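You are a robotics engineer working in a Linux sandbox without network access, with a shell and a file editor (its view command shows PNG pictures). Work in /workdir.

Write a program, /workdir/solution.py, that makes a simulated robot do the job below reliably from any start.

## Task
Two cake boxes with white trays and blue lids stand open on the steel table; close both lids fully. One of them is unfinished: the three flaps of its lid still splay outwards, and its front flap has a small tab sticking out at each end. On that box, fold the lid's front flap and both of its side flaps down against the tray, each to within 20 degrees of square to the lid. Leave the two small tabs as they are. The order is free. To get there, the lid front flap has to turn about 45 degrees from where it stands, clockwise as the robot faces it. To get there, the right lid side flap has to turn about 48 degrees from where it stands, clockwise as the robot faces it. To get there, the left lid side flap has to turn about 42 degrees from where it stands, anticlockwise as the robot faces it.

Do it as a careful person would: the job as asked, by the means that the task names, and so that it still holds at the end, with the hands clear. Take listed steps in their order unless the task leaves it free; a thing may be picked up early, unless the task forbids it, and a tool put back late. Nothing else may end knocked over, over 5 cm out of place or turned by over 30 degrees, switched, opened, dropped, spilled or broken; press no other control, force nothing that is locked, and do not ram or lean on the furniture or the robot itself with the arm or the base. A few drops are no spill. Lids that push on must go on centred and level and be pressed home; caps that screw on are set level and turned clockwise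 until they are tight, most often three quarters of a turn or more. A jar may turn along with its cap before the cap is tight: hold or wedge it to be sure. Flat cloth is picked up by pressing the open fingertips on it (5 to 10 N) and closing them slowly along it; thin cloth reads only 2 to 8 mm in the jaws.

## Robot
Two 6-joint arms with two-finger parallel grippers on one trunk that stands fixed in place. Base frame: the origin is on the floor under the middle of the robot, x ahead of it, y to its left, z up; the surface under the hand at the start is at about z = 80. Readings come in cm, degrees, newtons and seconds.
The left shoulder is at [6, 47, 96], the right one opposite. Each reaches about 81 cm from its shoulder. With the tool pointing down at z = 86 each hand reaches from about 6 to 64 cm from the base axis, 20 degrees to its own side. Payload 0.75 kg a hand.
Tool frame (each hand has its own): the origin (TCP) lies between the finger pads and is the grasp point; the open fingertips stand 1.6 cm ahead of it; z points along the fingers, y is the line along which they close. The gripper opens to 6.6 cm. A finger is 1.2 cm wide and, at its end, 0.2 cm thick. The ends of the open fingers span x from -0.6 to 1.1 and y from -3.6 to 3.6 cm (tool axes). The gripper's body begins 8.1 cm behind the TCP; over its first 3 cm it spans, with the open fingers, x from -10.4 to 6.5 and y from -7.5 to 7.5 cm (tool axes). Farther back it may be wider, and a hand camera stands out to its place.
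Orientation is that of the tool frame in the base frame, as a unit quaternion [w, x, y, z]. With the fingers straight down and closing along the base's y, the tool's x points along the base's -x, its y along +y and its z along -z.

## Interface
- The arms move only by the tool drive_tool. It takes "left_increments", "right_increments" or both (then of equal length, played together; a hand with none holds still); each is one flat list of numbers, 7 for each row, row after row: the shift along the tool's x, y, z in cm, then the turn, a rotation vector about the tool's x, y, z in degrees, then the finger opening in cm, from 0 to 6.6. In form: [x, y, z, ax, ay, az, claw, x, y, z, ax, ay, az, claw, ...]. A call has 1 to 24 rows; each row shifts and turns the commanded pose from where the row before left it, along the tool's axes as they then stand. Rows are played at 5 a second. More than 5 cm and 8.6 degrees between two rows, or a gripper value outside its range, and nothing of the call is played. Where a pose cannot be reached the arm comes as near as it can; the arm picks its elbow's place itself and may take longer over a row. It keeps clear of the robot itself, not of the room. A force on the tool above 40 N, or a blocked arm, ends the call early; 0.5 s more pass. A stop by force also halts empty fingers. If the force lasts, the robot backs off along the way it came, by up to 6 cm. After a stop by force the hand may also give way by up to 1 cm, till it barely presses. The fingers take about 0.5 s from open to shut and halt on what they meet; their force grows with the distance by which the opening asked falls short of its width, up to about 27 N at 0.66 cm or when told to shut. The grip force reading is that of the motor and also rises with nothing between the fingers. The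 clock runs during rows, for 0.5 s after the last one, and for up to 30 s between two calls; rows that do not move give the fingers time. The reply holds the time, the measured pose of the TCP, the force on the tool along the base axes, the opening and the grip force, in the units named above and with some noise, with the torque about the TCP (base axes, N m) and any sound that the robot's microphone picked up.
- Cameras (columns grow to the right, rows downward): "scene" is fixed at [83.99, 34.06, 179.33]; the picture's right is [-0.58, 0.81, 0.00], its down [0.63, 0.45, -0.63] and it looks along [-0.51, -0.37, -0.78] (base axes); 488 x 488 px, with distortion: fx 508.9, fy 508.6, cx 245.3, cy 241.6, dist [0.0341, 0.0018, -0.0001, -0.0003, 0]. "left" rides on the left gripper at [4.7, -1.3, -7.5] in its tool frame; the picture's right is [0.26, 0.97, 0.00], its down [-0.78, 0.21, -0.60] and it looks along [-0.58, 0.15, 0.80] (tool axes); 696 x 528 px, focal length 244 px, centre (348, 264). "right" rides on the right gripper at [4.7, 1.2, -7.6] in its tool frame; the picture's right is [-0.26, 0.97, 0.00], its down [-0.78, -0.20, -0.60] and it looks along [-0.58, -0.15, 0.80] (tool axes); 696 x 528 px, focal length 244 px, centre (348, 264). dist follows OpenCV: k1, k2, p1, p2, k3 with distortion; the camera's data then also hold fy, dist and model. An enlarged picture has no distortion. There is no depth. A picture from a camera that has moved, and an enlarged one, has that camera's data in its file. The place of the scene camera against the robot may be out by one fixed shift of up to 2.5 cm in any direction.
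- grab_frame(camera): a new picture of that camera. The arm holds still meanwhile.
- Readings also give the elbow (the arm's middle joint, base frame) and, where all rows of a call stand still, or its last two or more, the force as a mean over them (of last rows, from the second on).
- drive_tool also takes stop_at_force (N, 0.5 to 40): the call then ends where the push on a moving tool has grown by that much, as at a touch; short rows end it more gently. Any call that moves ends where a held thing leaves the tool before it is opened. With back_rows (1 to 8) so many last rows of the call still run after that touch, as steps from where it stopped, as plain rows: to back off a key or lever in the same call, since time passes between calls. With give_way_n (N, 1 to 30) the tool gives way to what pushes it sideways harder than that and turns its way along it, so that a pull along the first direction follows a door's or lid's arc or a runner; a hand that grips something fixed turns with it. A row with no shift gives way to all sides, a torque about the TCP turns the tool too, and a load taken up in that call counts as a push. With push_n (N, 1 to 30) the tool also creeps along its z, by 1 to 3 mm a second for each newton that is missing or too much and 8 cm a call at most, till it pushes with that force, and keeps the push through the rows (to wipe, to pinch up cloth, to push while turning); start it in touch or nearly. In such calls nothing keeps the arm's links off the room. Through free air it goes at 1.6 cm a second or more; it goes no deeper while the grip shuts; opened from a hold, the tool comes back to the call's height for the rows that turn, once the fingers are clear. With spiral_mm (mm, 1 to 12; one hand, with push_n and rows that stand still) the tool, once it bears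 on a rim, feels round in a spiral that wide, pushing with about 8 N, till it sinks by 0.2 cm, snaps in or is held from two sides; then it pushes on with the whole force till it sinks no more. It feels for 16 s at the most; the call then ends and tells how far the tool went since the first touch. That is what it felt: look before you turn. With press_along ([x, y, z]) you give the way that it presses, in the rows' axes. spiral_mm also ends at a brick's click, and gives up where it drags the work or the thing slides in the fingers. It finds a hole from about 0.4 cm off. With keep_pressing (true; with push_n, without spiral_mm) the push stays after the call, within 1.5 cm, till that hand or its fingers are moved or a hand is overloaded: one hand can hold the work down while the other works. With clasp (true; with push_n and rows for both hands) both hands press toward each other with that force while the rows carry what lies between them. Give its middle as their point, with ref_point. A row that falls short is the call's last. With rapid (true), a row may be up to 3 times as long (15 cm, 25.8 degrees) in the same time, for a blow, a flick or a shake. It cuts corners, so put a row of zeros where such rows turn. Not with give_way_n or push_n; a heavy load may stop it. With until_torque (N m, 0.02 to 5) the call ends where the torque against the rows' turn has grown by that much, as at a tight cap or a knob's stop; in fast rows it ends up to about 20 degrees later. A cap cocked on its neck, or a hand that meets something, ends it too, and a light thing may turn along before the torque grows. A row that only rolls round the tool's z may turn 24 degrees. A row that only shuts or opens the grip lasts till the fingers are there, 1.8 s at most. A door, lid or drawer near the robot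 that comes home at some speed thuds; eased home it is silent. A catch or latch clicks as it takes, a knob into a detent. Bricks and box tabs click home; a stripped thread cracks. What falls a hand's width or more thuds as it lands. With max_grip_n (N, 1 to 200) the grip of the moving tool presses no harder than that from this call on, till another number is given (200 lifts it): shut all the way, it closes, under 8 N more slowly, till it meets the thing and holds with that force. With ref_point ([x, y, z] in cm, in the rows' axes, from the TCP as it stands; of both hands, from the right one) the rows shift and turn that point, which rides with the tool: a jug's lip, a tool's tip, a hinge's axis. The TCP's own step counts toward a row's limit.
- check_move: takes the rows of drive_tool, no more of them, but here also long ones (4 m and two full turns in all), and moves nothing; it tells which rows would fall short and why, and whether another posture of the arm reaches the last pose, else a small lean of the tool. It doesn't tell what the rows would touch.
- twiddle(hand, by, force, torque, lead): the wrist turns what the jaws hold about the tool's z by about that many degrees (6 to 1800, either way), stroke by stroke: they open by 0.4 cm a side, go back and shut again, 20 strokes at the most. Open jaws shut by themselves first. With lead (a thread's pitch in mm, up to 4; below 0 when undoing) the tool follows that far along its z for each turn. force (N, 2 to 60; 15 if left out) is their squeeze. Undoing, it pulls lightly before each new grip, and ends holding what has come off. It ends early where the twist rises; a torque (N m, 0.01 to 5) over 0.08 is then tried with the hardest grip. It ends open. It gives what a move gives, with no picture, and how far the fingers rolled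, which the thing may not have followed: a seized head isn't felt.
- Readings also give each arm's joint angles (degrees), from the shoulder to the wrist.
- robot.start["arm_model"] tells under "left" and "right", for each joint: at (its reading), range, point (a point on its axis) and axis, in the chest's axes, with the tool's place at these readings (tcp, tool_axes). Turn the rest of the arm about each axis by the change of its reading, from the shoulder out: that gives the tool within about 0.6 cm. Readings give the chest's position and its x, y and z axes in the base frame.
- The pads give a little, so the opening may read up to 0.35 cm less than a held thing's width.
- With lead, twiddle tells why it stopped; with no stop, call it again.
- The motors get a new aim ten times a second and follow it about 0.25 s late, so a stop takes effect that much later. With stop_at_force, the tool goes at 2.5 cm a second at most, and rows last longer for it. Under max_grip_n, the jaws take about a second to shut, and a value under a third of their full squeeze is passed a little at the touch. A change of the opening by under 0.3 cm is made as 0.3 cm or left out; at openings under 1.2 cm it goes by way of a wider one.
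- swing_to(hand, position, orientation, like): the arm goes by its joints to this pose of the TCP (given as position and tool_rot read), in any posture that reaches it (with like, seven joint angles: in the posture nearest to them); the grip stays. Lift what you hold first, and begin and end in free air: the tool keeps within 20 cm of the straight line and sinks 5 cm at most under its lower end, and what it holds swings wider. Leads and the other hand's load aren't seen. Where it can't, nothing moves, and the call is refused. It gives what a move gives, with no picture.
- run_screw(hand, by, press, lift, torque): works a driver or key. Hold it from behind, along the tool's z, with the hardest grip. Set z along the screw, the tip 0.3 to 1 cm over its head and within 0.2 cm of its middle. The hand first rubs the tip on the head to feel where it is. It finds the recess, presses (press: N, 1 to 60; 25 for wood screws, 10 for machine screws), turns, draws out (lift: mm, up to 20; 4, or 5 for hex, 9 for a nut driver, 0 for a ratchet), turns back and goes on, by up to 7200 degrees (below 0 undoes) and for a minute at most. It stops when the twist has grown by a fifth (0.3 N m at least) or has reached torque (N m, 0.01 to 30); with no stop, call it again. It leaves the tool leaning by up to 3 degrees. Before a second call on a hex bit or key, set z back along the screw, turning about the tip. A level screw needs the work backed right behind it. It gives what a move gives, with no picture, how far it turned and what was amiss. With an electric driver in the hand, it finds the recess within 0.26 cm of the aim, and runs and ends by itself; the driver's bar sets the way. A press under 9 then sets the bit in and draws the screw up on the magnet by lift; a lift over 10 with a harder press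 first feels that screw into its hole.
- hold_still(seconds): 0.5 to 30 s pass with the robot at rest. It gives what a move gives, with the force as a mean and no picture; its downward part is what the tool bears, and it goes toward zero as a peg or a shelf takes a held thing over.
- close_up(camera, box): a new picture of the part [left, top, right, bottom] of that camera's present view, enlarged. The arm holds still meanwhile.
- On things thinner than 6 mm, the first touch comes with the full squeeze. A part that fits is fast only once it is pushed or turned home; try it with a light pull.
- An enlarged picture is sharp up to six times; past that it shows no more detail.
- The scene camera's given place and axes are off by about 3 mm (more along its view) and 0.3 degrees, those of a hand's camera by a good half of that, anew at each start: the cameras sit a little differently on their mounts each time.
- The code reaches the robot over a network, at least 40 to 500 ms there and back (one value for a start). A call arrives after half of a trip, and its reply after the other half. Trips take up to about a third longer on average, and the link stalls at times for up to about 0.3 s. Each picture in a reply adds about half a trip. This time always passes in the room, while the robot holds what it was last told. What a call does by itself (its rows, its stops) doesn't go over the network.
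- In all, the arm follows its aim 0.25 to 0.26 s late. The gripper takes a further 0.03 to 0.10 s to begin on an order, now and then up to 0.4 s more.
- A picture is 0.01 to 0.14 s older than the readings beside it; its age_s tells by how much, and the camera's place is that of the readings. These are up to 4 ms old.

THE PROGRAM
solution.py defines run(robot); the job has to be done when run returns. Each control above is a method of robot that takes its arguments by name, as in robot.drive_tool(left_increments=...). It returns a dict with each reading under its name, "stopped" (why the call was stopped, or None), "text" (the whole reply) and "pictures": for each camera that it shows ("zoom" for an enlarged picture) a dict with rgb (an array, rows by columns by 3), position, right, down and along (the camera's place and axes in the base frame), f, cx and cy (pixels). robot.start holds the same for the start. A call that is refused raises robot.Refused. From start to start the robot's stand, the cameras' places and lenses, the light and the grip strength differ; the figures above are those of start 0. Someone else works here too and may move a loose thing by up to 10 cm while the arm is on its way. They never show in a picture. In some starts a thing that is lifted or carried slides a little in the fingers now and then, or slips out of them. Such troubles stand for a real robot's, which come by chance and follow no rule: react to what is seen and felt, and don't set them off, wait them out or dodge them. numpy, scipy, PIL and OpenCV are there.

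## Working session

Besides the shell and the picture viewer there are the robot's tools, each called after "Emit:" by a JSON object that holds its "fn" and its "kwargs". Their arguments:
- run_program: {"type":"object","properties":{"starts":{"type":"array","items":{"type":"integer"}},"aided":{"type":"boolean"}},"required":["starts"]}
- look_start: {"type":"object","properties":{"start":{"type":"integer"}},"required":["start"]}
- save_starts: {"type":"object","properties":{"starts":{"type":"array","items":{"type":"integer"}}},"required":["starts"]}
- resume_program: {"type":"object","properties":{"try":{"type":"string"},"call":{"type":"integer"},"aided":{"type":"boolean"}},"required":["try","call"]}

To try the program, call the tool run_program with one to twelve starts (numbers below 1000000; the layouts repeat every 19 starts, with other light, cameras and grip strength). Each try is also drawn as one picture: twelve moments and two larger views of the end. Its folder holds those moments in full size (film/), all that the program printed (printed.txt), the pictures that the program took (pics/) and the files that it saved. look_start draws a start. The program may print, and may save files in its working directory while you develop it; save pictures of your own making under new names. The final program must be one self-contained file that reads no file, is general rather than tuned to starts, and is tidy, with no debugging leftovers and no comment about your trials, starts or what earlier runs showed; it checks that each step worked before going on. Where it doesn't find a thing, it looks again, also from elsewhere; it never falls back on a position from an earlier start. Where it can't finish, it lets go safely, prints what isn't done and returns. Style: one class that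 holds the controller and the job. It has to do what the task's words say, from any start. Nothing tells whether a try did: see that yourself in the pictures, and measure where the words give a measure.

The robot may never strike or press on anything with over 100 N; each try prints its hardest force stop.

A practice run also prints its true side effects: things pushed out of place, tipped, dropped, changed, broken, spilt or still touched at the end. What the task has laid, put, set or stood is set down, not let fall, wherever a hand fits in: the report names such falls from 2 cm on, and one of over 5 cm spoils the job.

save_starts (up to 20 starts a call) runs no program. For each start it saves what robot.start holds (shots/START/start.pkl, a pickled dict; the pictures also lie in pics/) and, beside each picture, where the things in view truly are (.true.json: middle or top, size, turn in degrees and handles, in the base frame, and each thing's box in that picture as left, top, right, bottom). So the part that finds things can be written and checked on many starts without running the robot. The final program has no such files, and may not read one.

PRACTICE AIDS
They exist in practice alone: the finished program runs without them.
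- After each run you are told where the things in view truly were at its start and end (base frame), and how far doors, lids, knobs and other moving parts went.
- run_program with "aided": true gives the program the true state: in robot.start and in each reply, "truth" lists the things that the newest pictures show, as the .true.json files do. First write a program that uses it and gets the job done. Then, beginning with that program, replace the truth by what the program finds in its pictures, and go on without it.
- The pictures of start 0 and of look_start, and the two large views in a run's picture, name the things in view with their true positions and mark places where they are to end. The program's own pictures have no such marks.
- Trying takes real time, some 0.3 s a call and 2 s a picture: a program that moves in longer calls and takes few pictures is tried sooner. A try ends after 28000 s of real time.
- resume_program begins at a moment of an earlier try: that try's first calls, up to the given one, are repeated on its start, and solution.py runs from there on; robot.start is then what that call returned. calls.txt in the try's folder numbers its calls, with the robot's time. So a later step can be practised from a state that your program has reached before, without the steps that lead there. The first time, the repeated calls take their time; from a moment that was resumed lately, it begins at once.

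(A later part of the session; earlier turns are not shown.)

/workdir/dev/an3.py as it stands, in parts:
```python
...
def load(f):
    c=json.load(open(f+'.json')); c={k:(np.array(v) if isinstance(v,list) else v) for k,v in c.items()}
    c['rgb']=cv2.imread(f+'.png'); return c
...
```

Emit:
{"fn": "run_program", "kwargs": {"starts": [0], "aided": true}}

```text
start 0: the program crashed; ended at 86 s after 57 calls; force stops 1, the hardest at 40 N; side effects: half box lid is still touched; half box skirt l is still touched; picture: runs/007_start0/film.png
truly, at the start (base frame, cm): box lid middle [43.0, 19.0, 97.5], turned to 59.6 degrees (shut 0.0, open 110.0); lid middle [58.6, -13.0, 93.8], turned to 53.1 degrees (shut 90.0, open 0.0); lid front flap middle [47.2, -13.0, 99.1], turned to 45.0 degrees (shut 90.0, open 0.0); right lid side flap middle [57.2, -25.7, 92.0], turned to 42.0 degrees (shut 90.0, open 0.0); left lid side flap middle [57.1, -0.6, 91.8], turned to 48.0 degrees (shut 90.0, open 0.0); right lid tab middle [47.1, -26.1, 99.1], turned to 0.0 degrees (shut 90.0, open 0.0); left lid tab middle [47.1, 0.1, 99.1], turned to 0.0 degrees (shut 90.0, open 0.0); front wall flap middle [47.2, -13.0, 83.9], turned to 90.0 degrees (shut 90.0, open 0.0); front right tab middle [50.6, -22.7, 83.9], turned to 90.0 degrees (shut 90.0, open 0.0); front left tab middle [58.3, 39.9, 80.1], turned to 0.0 degrees (shut 90.0, open 0.0); front left tab middle [58.4, 39.0, 80.1], turned to 0.0 degrees (shut 90.0, open 0.0); front right tab middle [61.7, 51.1, 80.5], turned to -0.0 degrees (shut 90.0, open 0.0); front right tab middle [61.5, 50.9, 80.1], turned to 0.0 degrees (shut 90.0, open 0.0); front right tab middle [61.4, 50.6, 80.1], turned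 to 0.0 degrees (shut 90.0, open 0.0); front right tab middle [61.7, 50.0, 80.0], turned to 0.0 degrees (shut 90.0, open 0.0); right wall flap middle [57.0, -22.8, 83.9], turned to 90.0 degrees (shut 90.0, open 0.0)
truly, at the end (base frame, cm): box lid middle [38.8, 18.9, 86.1], turned to -0.0 degrees (shut 0.0, open 110.0); lid middle [57.4, -13.2, 87.9], turned to 89.9 degrees (shut 90.0, open 0.0); lid front flap middle [45.1, -12.8, 85.4], turned to 45.1 degrees (shut 90.0, open 0.0); right lid side flap middle [56.9, -25.9, 85.6], turned to 42.1 degrees (shut 90.0, open 0.0); left lid side flap middle [57.8, -3.3, 84.5], turned to 92.0 degrees (shut 90.0, open 0.0); left wall flap middle [58.0, -3.4, 83.9], turned to 90.0 degrees (shut 90.0, open 0.0); left lid tab middle [45.5, 0.3, 85.4], turned to 0.0 degrees (shut 90.0, open 0.0); back wall flap middle [67.4, -13.6, 84.0], turned to 90.5 degrees (shut 90.0, open 0.0); front right tab middle [58.3, 11.7, 80.0], turned to 0.0 degrees (shut 90.0, open 0.0); front right tab middle [58.4, 12.8, 80.1], turned to 0.0 degrees (shut 90.0, open 0.0); right lid tab middle [44.6, -25.9, 85.4], turned to 0.0 degrees (shut 90.0, open 0.0); front right tab middle [58.4, 13.6, 80.1], turned to 0.0 degrees (shut 90.0, open 0.0); right wall flap middle [72.1, 11.1, 80.0], turned to 0.0 degrees (shut 90.0, open 0.0); right wall flap middle [72.1, 12.2, 80.1], turned to -0.0 degrees (shut 90.0, open 0.0); cake box middle [41.1, 18.9, 84.0], turned -90.0 degrees; front wall flap middle [58.4, 25.9, 80.1], turned to 0.0 degrees (shut 90.0, open 0.0)
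truly, parts that move: box lid turns from 0 (shut) to 110 (open) degrees: 59.6 at the start, -0 to 59.6 on the way, -0 at the end; lid turns from 90 (shut) to 0 (open) degrees: 53.1 at the start, 53.1 to 89.9 on the way, 89.9 at the end; lid front flap turns from 90 (shut) to 0 (open) degrees: 45 at the start, 45 to 45.1 on the way, 45.1 at the end; right lid side flap turns from 90 (shut) to 0 (open) degrees: 42 at the start, 42 to 42.1 on the way, 42.1 at the end; left lid side flap turns from 90 (shut) to 0 (open) degrees: 48 at the start, 48 to 92 on the way, 92 at the end; right lid tab turns from 90 (shut) to 0 (open) degrees: 0 at the start, 0 to 0 on the way, 0 at the end; left lid tab turns from 90 (shut) to 0 (open) degrees: 0 at the start, 0 to 0 on the way, 0 at the end; front wall flap turns from 90 (shut) to 0 (open) degrees: 90 at the start, 0 to 90.1 on the way, 0 at the end
lw 90.0 r tip [ 53.76 -12.73  89.53] F [3.1 3.5 6.2] err [-0.04  0.14  0.03]
hold2 t=73.7 A[41.1 18.9  0.  -0. ] B[ 57.2  -12.78  -0.14  -0.6   45.    48.    42.  ] tabs 0.0 0.0 bw 90.6 lw 90.0 r tip [ 53.94 -12.64  88.14] F [-2.4 -1.1 14.3] err [0.14 0.23 1.14]
pre t=78.2 A[41.1 18.9  0.  -0. ] B[ 57.3 -12.8   0.   -0.7  45.   48.   42. ] tabs 0.0 0.0 bw 90.5 lw 90.0 l tip [58.79  1.89 85.23] F [ 24.2 -17.5  -5.6] err [-0.11  0.08 -0.56]
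fold t=79.6 A[41.1 18.9  0.  -0. ] B[ 57.3 -12.8   0.   -0.7  45.   48.   42. ] tabs 0.0 0.0 bw 90.5 lw 90.0 l tip [59.04  0.48 85.48] F [-23.6  18.7   0.5] err [ 0.13 -0.06  0.83]
fold t=80.9 A[41.1 18.9  0.  -0. ] B[ 57.3  -12.78  -0.14  -0.8   45.1   62.4   42.1 ] tabs 0.0 0.0 bw 90.5 lw 90.0 l tip [58.93  0.07 84.54] F [-19.9  17.3   3.6] err [0.03 0.19 0.45]
fold t=82.2 A[41.1 18.9  0.  -0. ] B[ 57.3  -12.78  -0.14  -0.8   45.1   79.7   42.1 ] tabs 0.0 0.0 bw 90.5 lw 90.0 l tip [59.07 -0.82 83.6 ] F [-23.6  21.1   2.3] err [ 0.16  0.05 -0.07]
fold t=83.4 A[41.1 18.9  0.  -0. ] B[ 57.3  -12.78  -0.14  -0.8   45.1   90.2   42.1 ] tabs 0.0 0.0 bw 90.5 lw 90.0 l tip [58.96 -1.46 83.31] F [-24.2  22.7   1.5] err [ 0.05  0.22 -0.06]
fold t=84.5 A[41.1 18.9  0.  -0. ] B[ 57.5  -13.08  -1.28  -0.8   45.1   92.    42.1 ] tabs 0.0 0.0 bw 90.5 lw 90.0 l tip [59.42 -1.93 83.22] F [-26.5  28.7   3.4] err [ 0.51  0.6  -0.03]
   TXT stops so far: 1, the hardest at 40 N
   TXT stopped in row 3 (left hand): the force on the tool passed its limit at 40 N (the readings are from after the stop); the commanded pose is now the measured one
Traceback (most recent call last):
  File "solution.py", line 455, in run
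    BoxCloser(robot).run()
    ~~~~~~~~~~~~~~~~~~~~^^
  File "solution.py", line 445, in run
    self.fold(hand, FLAPS[name])
    ~~~~~~~~~^^^^^^^^^^^^^^^^^^^
  File "solution.py", line 421, in fold
    self.drive(hand, [q], 0.6, free=i < len(path) - 6)
    ~~~~~~~~~~^^^^^^^^^^^^^^^^^^^^^^^^^^^^^^^^^^^^^^^^
  File "solution.py", line 197, in drive
    raise Trouble(f"the {hand} arm was stopped: {reply['stopped']}")
<run_path>.Trouble: the left arm was stopped: stopped in row 3 (left hand): the force on the tool passed its limit at 40 N (the readings are from after the stop); the commanded pose is now the measured one
```

```bash
cd /workdir; cut -c1-230 runs/007_start0/printed.txt | head -70
```

```text
   choose left n 108 cost 0.06 room 7.21 own 0.00 dir [ 0.45 -0.54 -0.71] roll 0.0 tip [ 29.64  32.54 105.68] q [ 11.52 -42.38 134.89  32.79  54.3  -36.66]
   travel left ends [18.78  7.21] lack 0.00 best 0 of 291
   choose right n 88 cost 0.06 room 6.61 own 0.00 dir [ 0.5   0.5  -0.71] roll 0.0 tip [ 44.4  -25.5  105.68] q [ 21.26 -10.81 111.82  26.48  39.65 -27.04]
   travel right ends [19.26  6.61] lack 0.00 best 0 of 291
look survey t=12.3 A[41.  19.   0.  59.6] B[ 56.9 -13.    0.   36.   45.   48.   42. ] tabs 0.0 0.0 bw 90.9 lw 90.0
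   choose left n 143 cost 0.24 room 7.00 own 0.00 dir [ 0. -0. -1.] roll 0.0 tip [34.8 22.  95. ] q [ 40.97   6.68 100.06   0.    73.31  -0.04]
   travel left ends [7.37 5.17] lack 0.00 best 0 of 286
pre t=20.1 A[41.  19.   0.  59.6] B[ 56.9 -13.    0.   36.   45.   48.   42. ] tabs 0.0 0.0 l tip [ 46.21  21.96 107.13] F [ 23.7 -14.2  12.8] err [ 0.06 -0.04  0.31]
lid t=22.8 A[41.  19.   0.  59.6] B[ 56.9 -13.    0.   36.   45.   48.   42. ] tabs 0.0 0.0 l tip [ 44.    21.99 102.61] F [ 20.7 -13.1   6.6] err [ 0.01 -0.01  0.05]
lid t=23.9 A[41.  19.   0.  58.2] B[ 56.9 -13.    0.   36.   45.   48.   42. ] tabs 0.0 0.0 l tip [ 43.01  22.05 101.89] F [ 18.2 -11.9   6.8] err [ 0.13  0.05 -0.01]
lid t=25.2 A[41.  19.   0.  48.3] B[ 56.9 -13.    0.   36.   45.   48.   42. ] tabs 0.0 0.0 l tip [ 40.55  22.06 100.42] F [ 16.3 -11.1   5.9] err [-0.05  0.06  0.09]
lid t=26.6 A[41. 19.  0. 39.] B[ 56.9 -13.    0.   36.   45.   48.   42. ] tabs 0.0 0.0 l tip [38.76 21.99 98.44] F [ 17.1 -11.4   4.5] err [ 0.13 -0.01  0.06]
lid t=27.9 A[41.  19.   0.  29.1] B[ 56.9 -13.    0.   36.   45.   48.   42. ] tabs 0.0 0.0 l tip [36.94 22.05 96.21] F [ 14.9 -10.7   2.9] err [-0.08  0.05  0.08]
lid t=29.3 A[41.  19.   0.  19.7] B[ 56.9 -13.    0.   36.   45.   48.   42. ] tabs 0.0 0.0 l tip [35.8  21.98 93.75] F [ 13.7 -10.4   2. ] err [-0.02 -0.02  0.12]
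lid t=30.6 A[41. 19.  0. 10.] B[ 56.9 -13.    0.   36.   45.   48.   42. ] tabs 0.0 0.0 l tip [34.99 21.98 91.05] F [ 3.4 -1.8  6.2] err [-0.08 -0.02  0.09]
   TXT heard: thud
lid t=32.0 A[41.  19.   0.   0.2] B[ 56.9 -13.    0.   36.   45.   48.   42. ] tabs 0.0 0.0 l tip [34.8  22.08 88.17] F [ 3.2 -1.4  6. ] err [-0.    0.08 -0.03]
lid t=32.9 A[41.1 18.9  0.  -0. ] B[ 56.9 -13.    0.   36.   45.   48.   42. ] tabs 0.0 0.0 l tip [34.96 21.98 88.08] F [ 2.5  0.1 25.4] err [ 0.16 -0.02  0.88]
up t=34.7 A[41.1 18.9  0.  -0. ] B[ 56.9 -13.    0.   36.   45.   48.   42. ] tabs 0.0 0.0 l tip [34.87 21.84 94.85] F [-0.8  1.4 -8.5] err [ 0.07 -0.16 -0.15]
   choose left n 108 cost 0.06 room 17.81 own 0.00 dir [ 0.45 -0.54 -0.71] roll 0.0 tip [ 29.74  32.44 105.68] q [ 11.84 -42.11 134.76  32.66  54.01 -36.48]
   travel left ends [ 6.65 17.81] lack 0.00 best 0 of 293
look lidA t=38.4 A[41.1 18.9  0.  -0. ] B[ 56.9 -13.    0.   36.   45.   48.   42. ] tabs 0.0 0.0 bw 90.9 lw 90.0
   choose right n 83 cost 0.64 room 6.96 own 0.00 dir [ 0.23  0.45 -0.87] roll 0.0 tip [ 50.7 -16.   95. ] q [ 28.31  21.12  84.84  21.52  50.72 -20.07]
   travel right ends [6.34 6.1 ] lack 0.00 best 0 of 288
pre t=42.9 A[41.1 18.9  0.  -0. ] B[ 56.9 -13.    0.   36.   45.   48.   42. ] tabs 0.0 0.0 bw 90.9 lw 90.0 r tip [ 56.11 -16.02 103.71] F [-23.7 -12.  -11.1] err [ 0.01 -0.02  0.07]
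lid t=45.5 A[41.1 18.9  0.  -0. ] B[ 56.9 -13.    0.   36.   45.   48.   42. ] tabs 0.0 0.0 bw 90.9 lw 90.0 r tip [ 54.76 -16.07  97.69] F [24.5 10.5  3.4] err [ 0.12 -0.07 -0.93]
lid t=46.5 A[41.1 18.9  0.  -0. ] B[ 56.9 -13.    0.   34.3  45.   48.   42. ] tabs 0.0 0.0 bw 90.9 lw 90.0 r tip [ 53.92 -16.05  97.4 ] F [22.5 11.   2.6] err [ 0.04 -0.05 -0.17]
lid t=47.8 A[41.1 18.9  0.  -0. ] B[ 56.9 -13.    0.   25.7  45.   48.   42. ] tabs 0.0 0.0 bw 90.9 lw 90.0 r tip [ 52.46 -15.88  95.35] F [20.5 10.6  0.9] err [-0.07  0.12 -0.09]
lid t=49.2 A[41.1 18.9  0.  -0. ] B[ 56.9 -13.    0.   17.7  45.   48.   42. ] tabs 0.0 0.0 bw 90.9 lw 90.0 r tip [ 51.46 -15.94  93.3 ] F [21.1  9.6 -0.3] err [-0.09  0.06  0.17]
lid t=50.6 A[41.1 18.9  0.  -0. ] B[ 56.9  -12.98  -0.14   9.3   45.    48.    42.  ] tabs 0.0 0.0 bw 90.9 lw 90.0 r tip [ 51.   -15.88  91.46] F [3.9 0.3 6.9] err [0.07 0.12 0.76]
   TXT heard: thud
lid t=52.1 A[41.1 18.9  0.  -0. ] B[ 56.9 -13.    0.   -0.4  45.   48.   42. ] tabs 0.0 0.0 bw 90.9 lw 90.0 r tip [ 50.6  -15.98  88.36] F [-1.1 -1.   3.5] err [-0.1   0.02  0.16]
lid t=53.3 A[41.1 18.9  0.  -0. ] B[ 57.1 -12.9   0.   -0.4  45.   48.   42. ] tabs 0.0 0.0 bw 90.8 lw 90.0 r tip [ 50.74 -15.83  88.17] F [ 0.9  0.6 13.3] err [0.04 0.17 0.97]
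up t=55.0 A[41.1 18.9  0.  -0. ] B[ 57.   -12.88  -0.14  -0.4   45.    48.    42.  ] tabs 0.0 0.0 bw 90.8 lw 90.0 r tip [ 50.59 -15.93  94.42] F [-1.5  1.6 -9.7] err [-0.11  0.07 -0.58]
   choose right n 88 cost 0.06 room 17.71 own 0.00 dir [ 0.5   0.5  -0.71] roll 0.0 tip [ 44.47 -25.34 105.68] q [ 21.56 -10.61 111.62  26.1   39.47 -26.63]
   travel right ends [ 6.29 17.71] lack 0.00 best 0 of 281
   choose left n 30 cost 0.06 room 17.53 own 0.00 dir [ 0.4  -0.58 -0.71] roll 0.0 tip [ 46.9    1.63 105.68] q [45.62 20.47 71.75  9.76 43.64 -8.83]
   travel left ends [18.24 17.53] lack 0.00 best 0 of 286
look lidB t=61.6 A[41.1 18.9  0.  -0. ] B[ 57.   -12.88  -0.14  -0.4   45.    48.    42.  ] tabs 0.0 0.0 lw 90.0
   choose left n 175 cost 7.17 room 1.17 own 1.03 dir [ 0.44 -0.49 -0.75] roll -30.0 tip [58.92  2.17 92.24] q [38.18 45.96 51.99 10.19 41.9  20.74]
   choose right n 236 cost 0.16 room 3.12 own 0.00 dir [ 0.41  0.29 -0.87] roll 0.0 tip [ 53.8  -12.87  87.  ] q [35.53 31.74 83.48 -0.   34.82 -0.05]
   travel right ends [18.11  5.85] lack 0.00 best 0 of 278
   travel left ends [7.47 6.78] lack 0.00 best 0 of 265
hold1 t=71.9 A[41.1 18.9  0.  -0. ] B[ 57.   -12.88  -0.14  -0.4   45.    48.    42.  ] tabs 0.0 0.0 bw 90.8 lw 90.0 r tip [ 53.76 -12.73  89.53] F [3.1 3.5 6.2] err [-0.04  0.14  0.03]
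hold2 t=73.7 A[41.1 18.9  0.  -0. ] B[ 57.2  -12.78  -0.14  -0.6   45.    48.    42.  ] tabs 0.0 0.0 bw 90.6 lw 90.0 r tip [ 53.94 -12.64  88.14] F [-2.4 -1.1 14.3] err [0.14 0.23 1.14]
pre t=78.2 A[41.1 18.9  0.  -0. ] B[ 57.3 -12.8   0.   -0.7  45.   48.   42. ] tabs 0.0 0.0 bw 90.5 lw 90.0 l tip [58.79  1.89 85.23] F [ 24.2 -17.5  -5.6] err [-0.11  0.08 -0.56]
fold t=79.6 A[41.1 18.9  0.  -0. ] B[ 57.3 -12.8   0.   -0.7  45.   48.   42. ] tabs 0.0 0.0 bw 90.5 lw 90.0 l tip [59.04  0.48 85.48] F [-23.6  18.7   0.5] err [ 0.13 -0.06  0.83]
fold t=80.9 A[41.1 18.9  0.  -0. ] B[ 57.3  -12.78  -0.14  -0.8   45.1   62.4   42.1 ] tabs 0.0 0.0 bw 90.5 lw 90.0 l tip [58.93  0.07 84.54] F [-19.9  17.3   3.6] err [0.03 0.19 0.45]
fold t=82.2 A[41.1 18.9  0.  -0. ] B[ 57.3  -12.78  -0.14  -0.8   45.1   79.7   42.1 ] tabs 0.0 0.0 bw 90.5 lw 90.0 l tip [59.07 -0.82 83.6 ] F [-23.6  21.1   2.3] err [ 0.16  0.05 -0.07]
fold t=83.4 A[41.1 18.9  0.  -0. ] B[ 57.3  -12.78  -0.14  -0.8   45.1   90.2   42.1 ] tabs 0.0 0.0 bw 90.5 lw 90.0 l tip [58.96 -1.46 83.31] F [-24.2  22.7   1.5] err [ 0.05  0.22 -0.06]
fold t=84.5 A[41.1 18.9  0.  -0. ] B[ 57.5  -13.08  -1.28  -0.8   45.1   92.    42.1 ] tabs 0.0 0.0 bw 90.5 lw 90.0 l tip [59.42 -1.93 83.22] F [-26.5  28.7   3.4] err [ 0.51  0.6  -0.03]
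   TXT stops so far: 1, the hardest at 40 N
   TXT stopped in row 3 (left hand): the force on the tool passed its limit at 40 N (the readings are from after the stop); the commanded pose is now the measured one
Traceback (most recent call last):
  File "solution.py", line 455, in run
    BoxCloser(robot).run()
    ~~~~~~~~~~~~~~~~~~~~^^
  File "solution.py", line 445, in run
    self.fold(hand, FLAPS[name])
    ~~~~~~~~~^^^^^^^^^^^^^^^^^^^
  File "solution.py", line 421, in fold
    self.drive(hand, [q], 0.6, free=i < len(path) - 6)
    ~~~~~~~~~~^^^^^^^^^^^^^^^^^^^^^^^^^^^^^^^^^^^^^^^^
  File "solution.py", line 197, in drive
    raise Trouble(f"the {hand} arm was stopped: {reply['stopped']}")
<run_path>.Trouble: the left arm was stopped: stopped in row 3 (left hand): the force on the tool passed its limit at 40 N (the readings are from after the stop); the commanded pose is now the measured one
```

View /workdir/runs/007_start0/film.png

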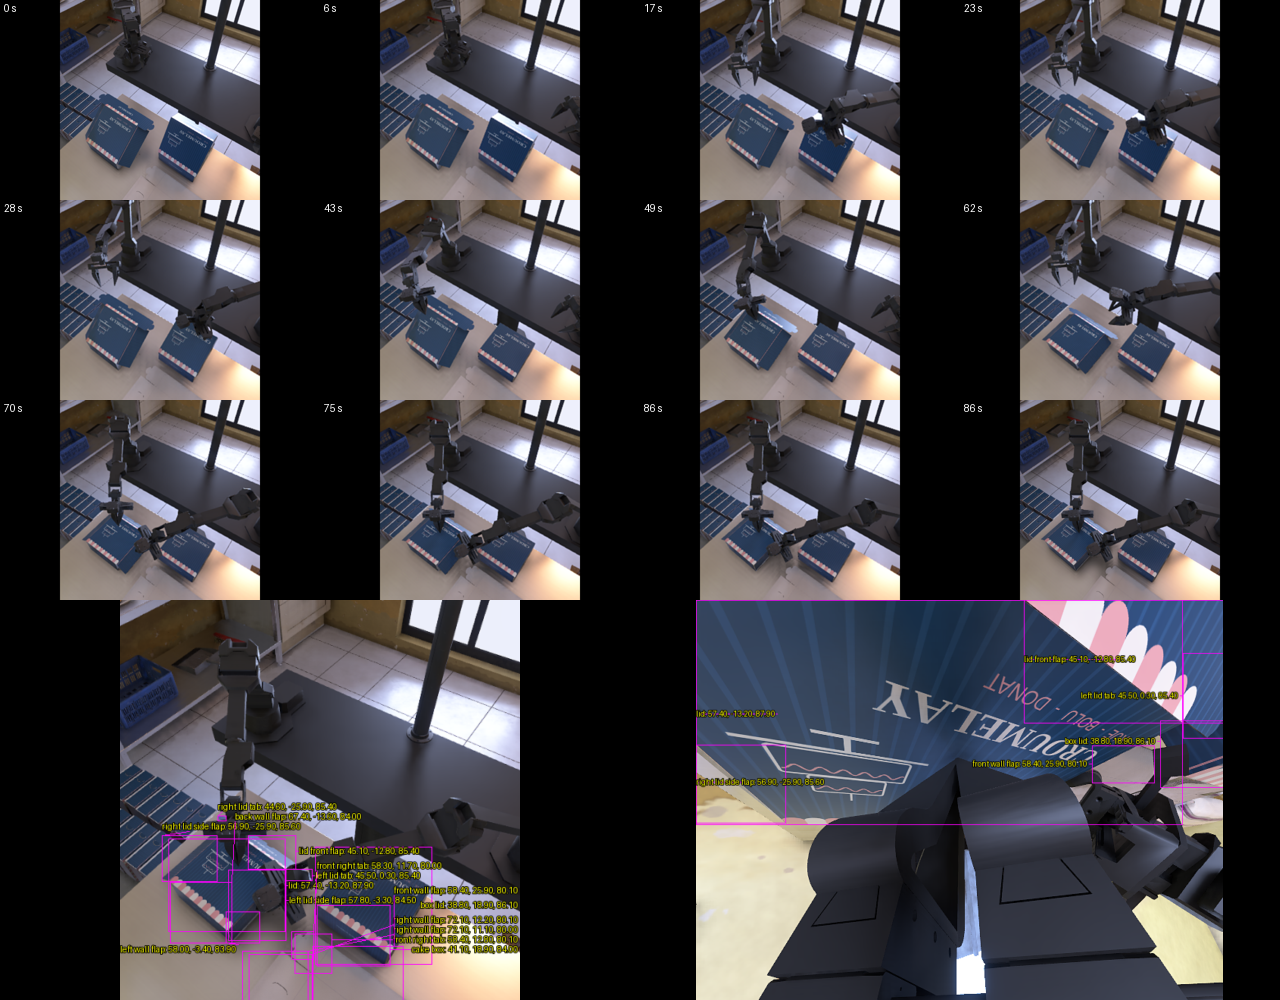

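```bash
cd /workdir; cat > dev/show.py <<'E'
import pickle,sys,cv2,numpy as np
st,D=pickle.load(open(sys.argv[1]+'/data.pkl','rb'))
ims=[]
for d in D:
    if len(sys.argv)>2 and d['tag'] not in sys.argv[2:]: continue
    for c,p in d['pics'].items():
        im=np.zeros((528,696,3),np.uint8); a=p['rgb'][:,:,::-1]; im[:a.shape[0],:a.shape[1]]=a
        cv2.putText(im,d['tag']+' '+c,(5,20),0,0.7,(0,255,0),2); ims.append(im)
while len(ims)%3: ims.append(ims[0]*0)
cv2.imwrite('m.png',np.vstack([np.hstack(ims[i:i+3]) for i in range(0,len(ims),3)]))
E
python3 dev/show.py runs/007_start0 survey lidB prefold
```

```text
(no output)
```

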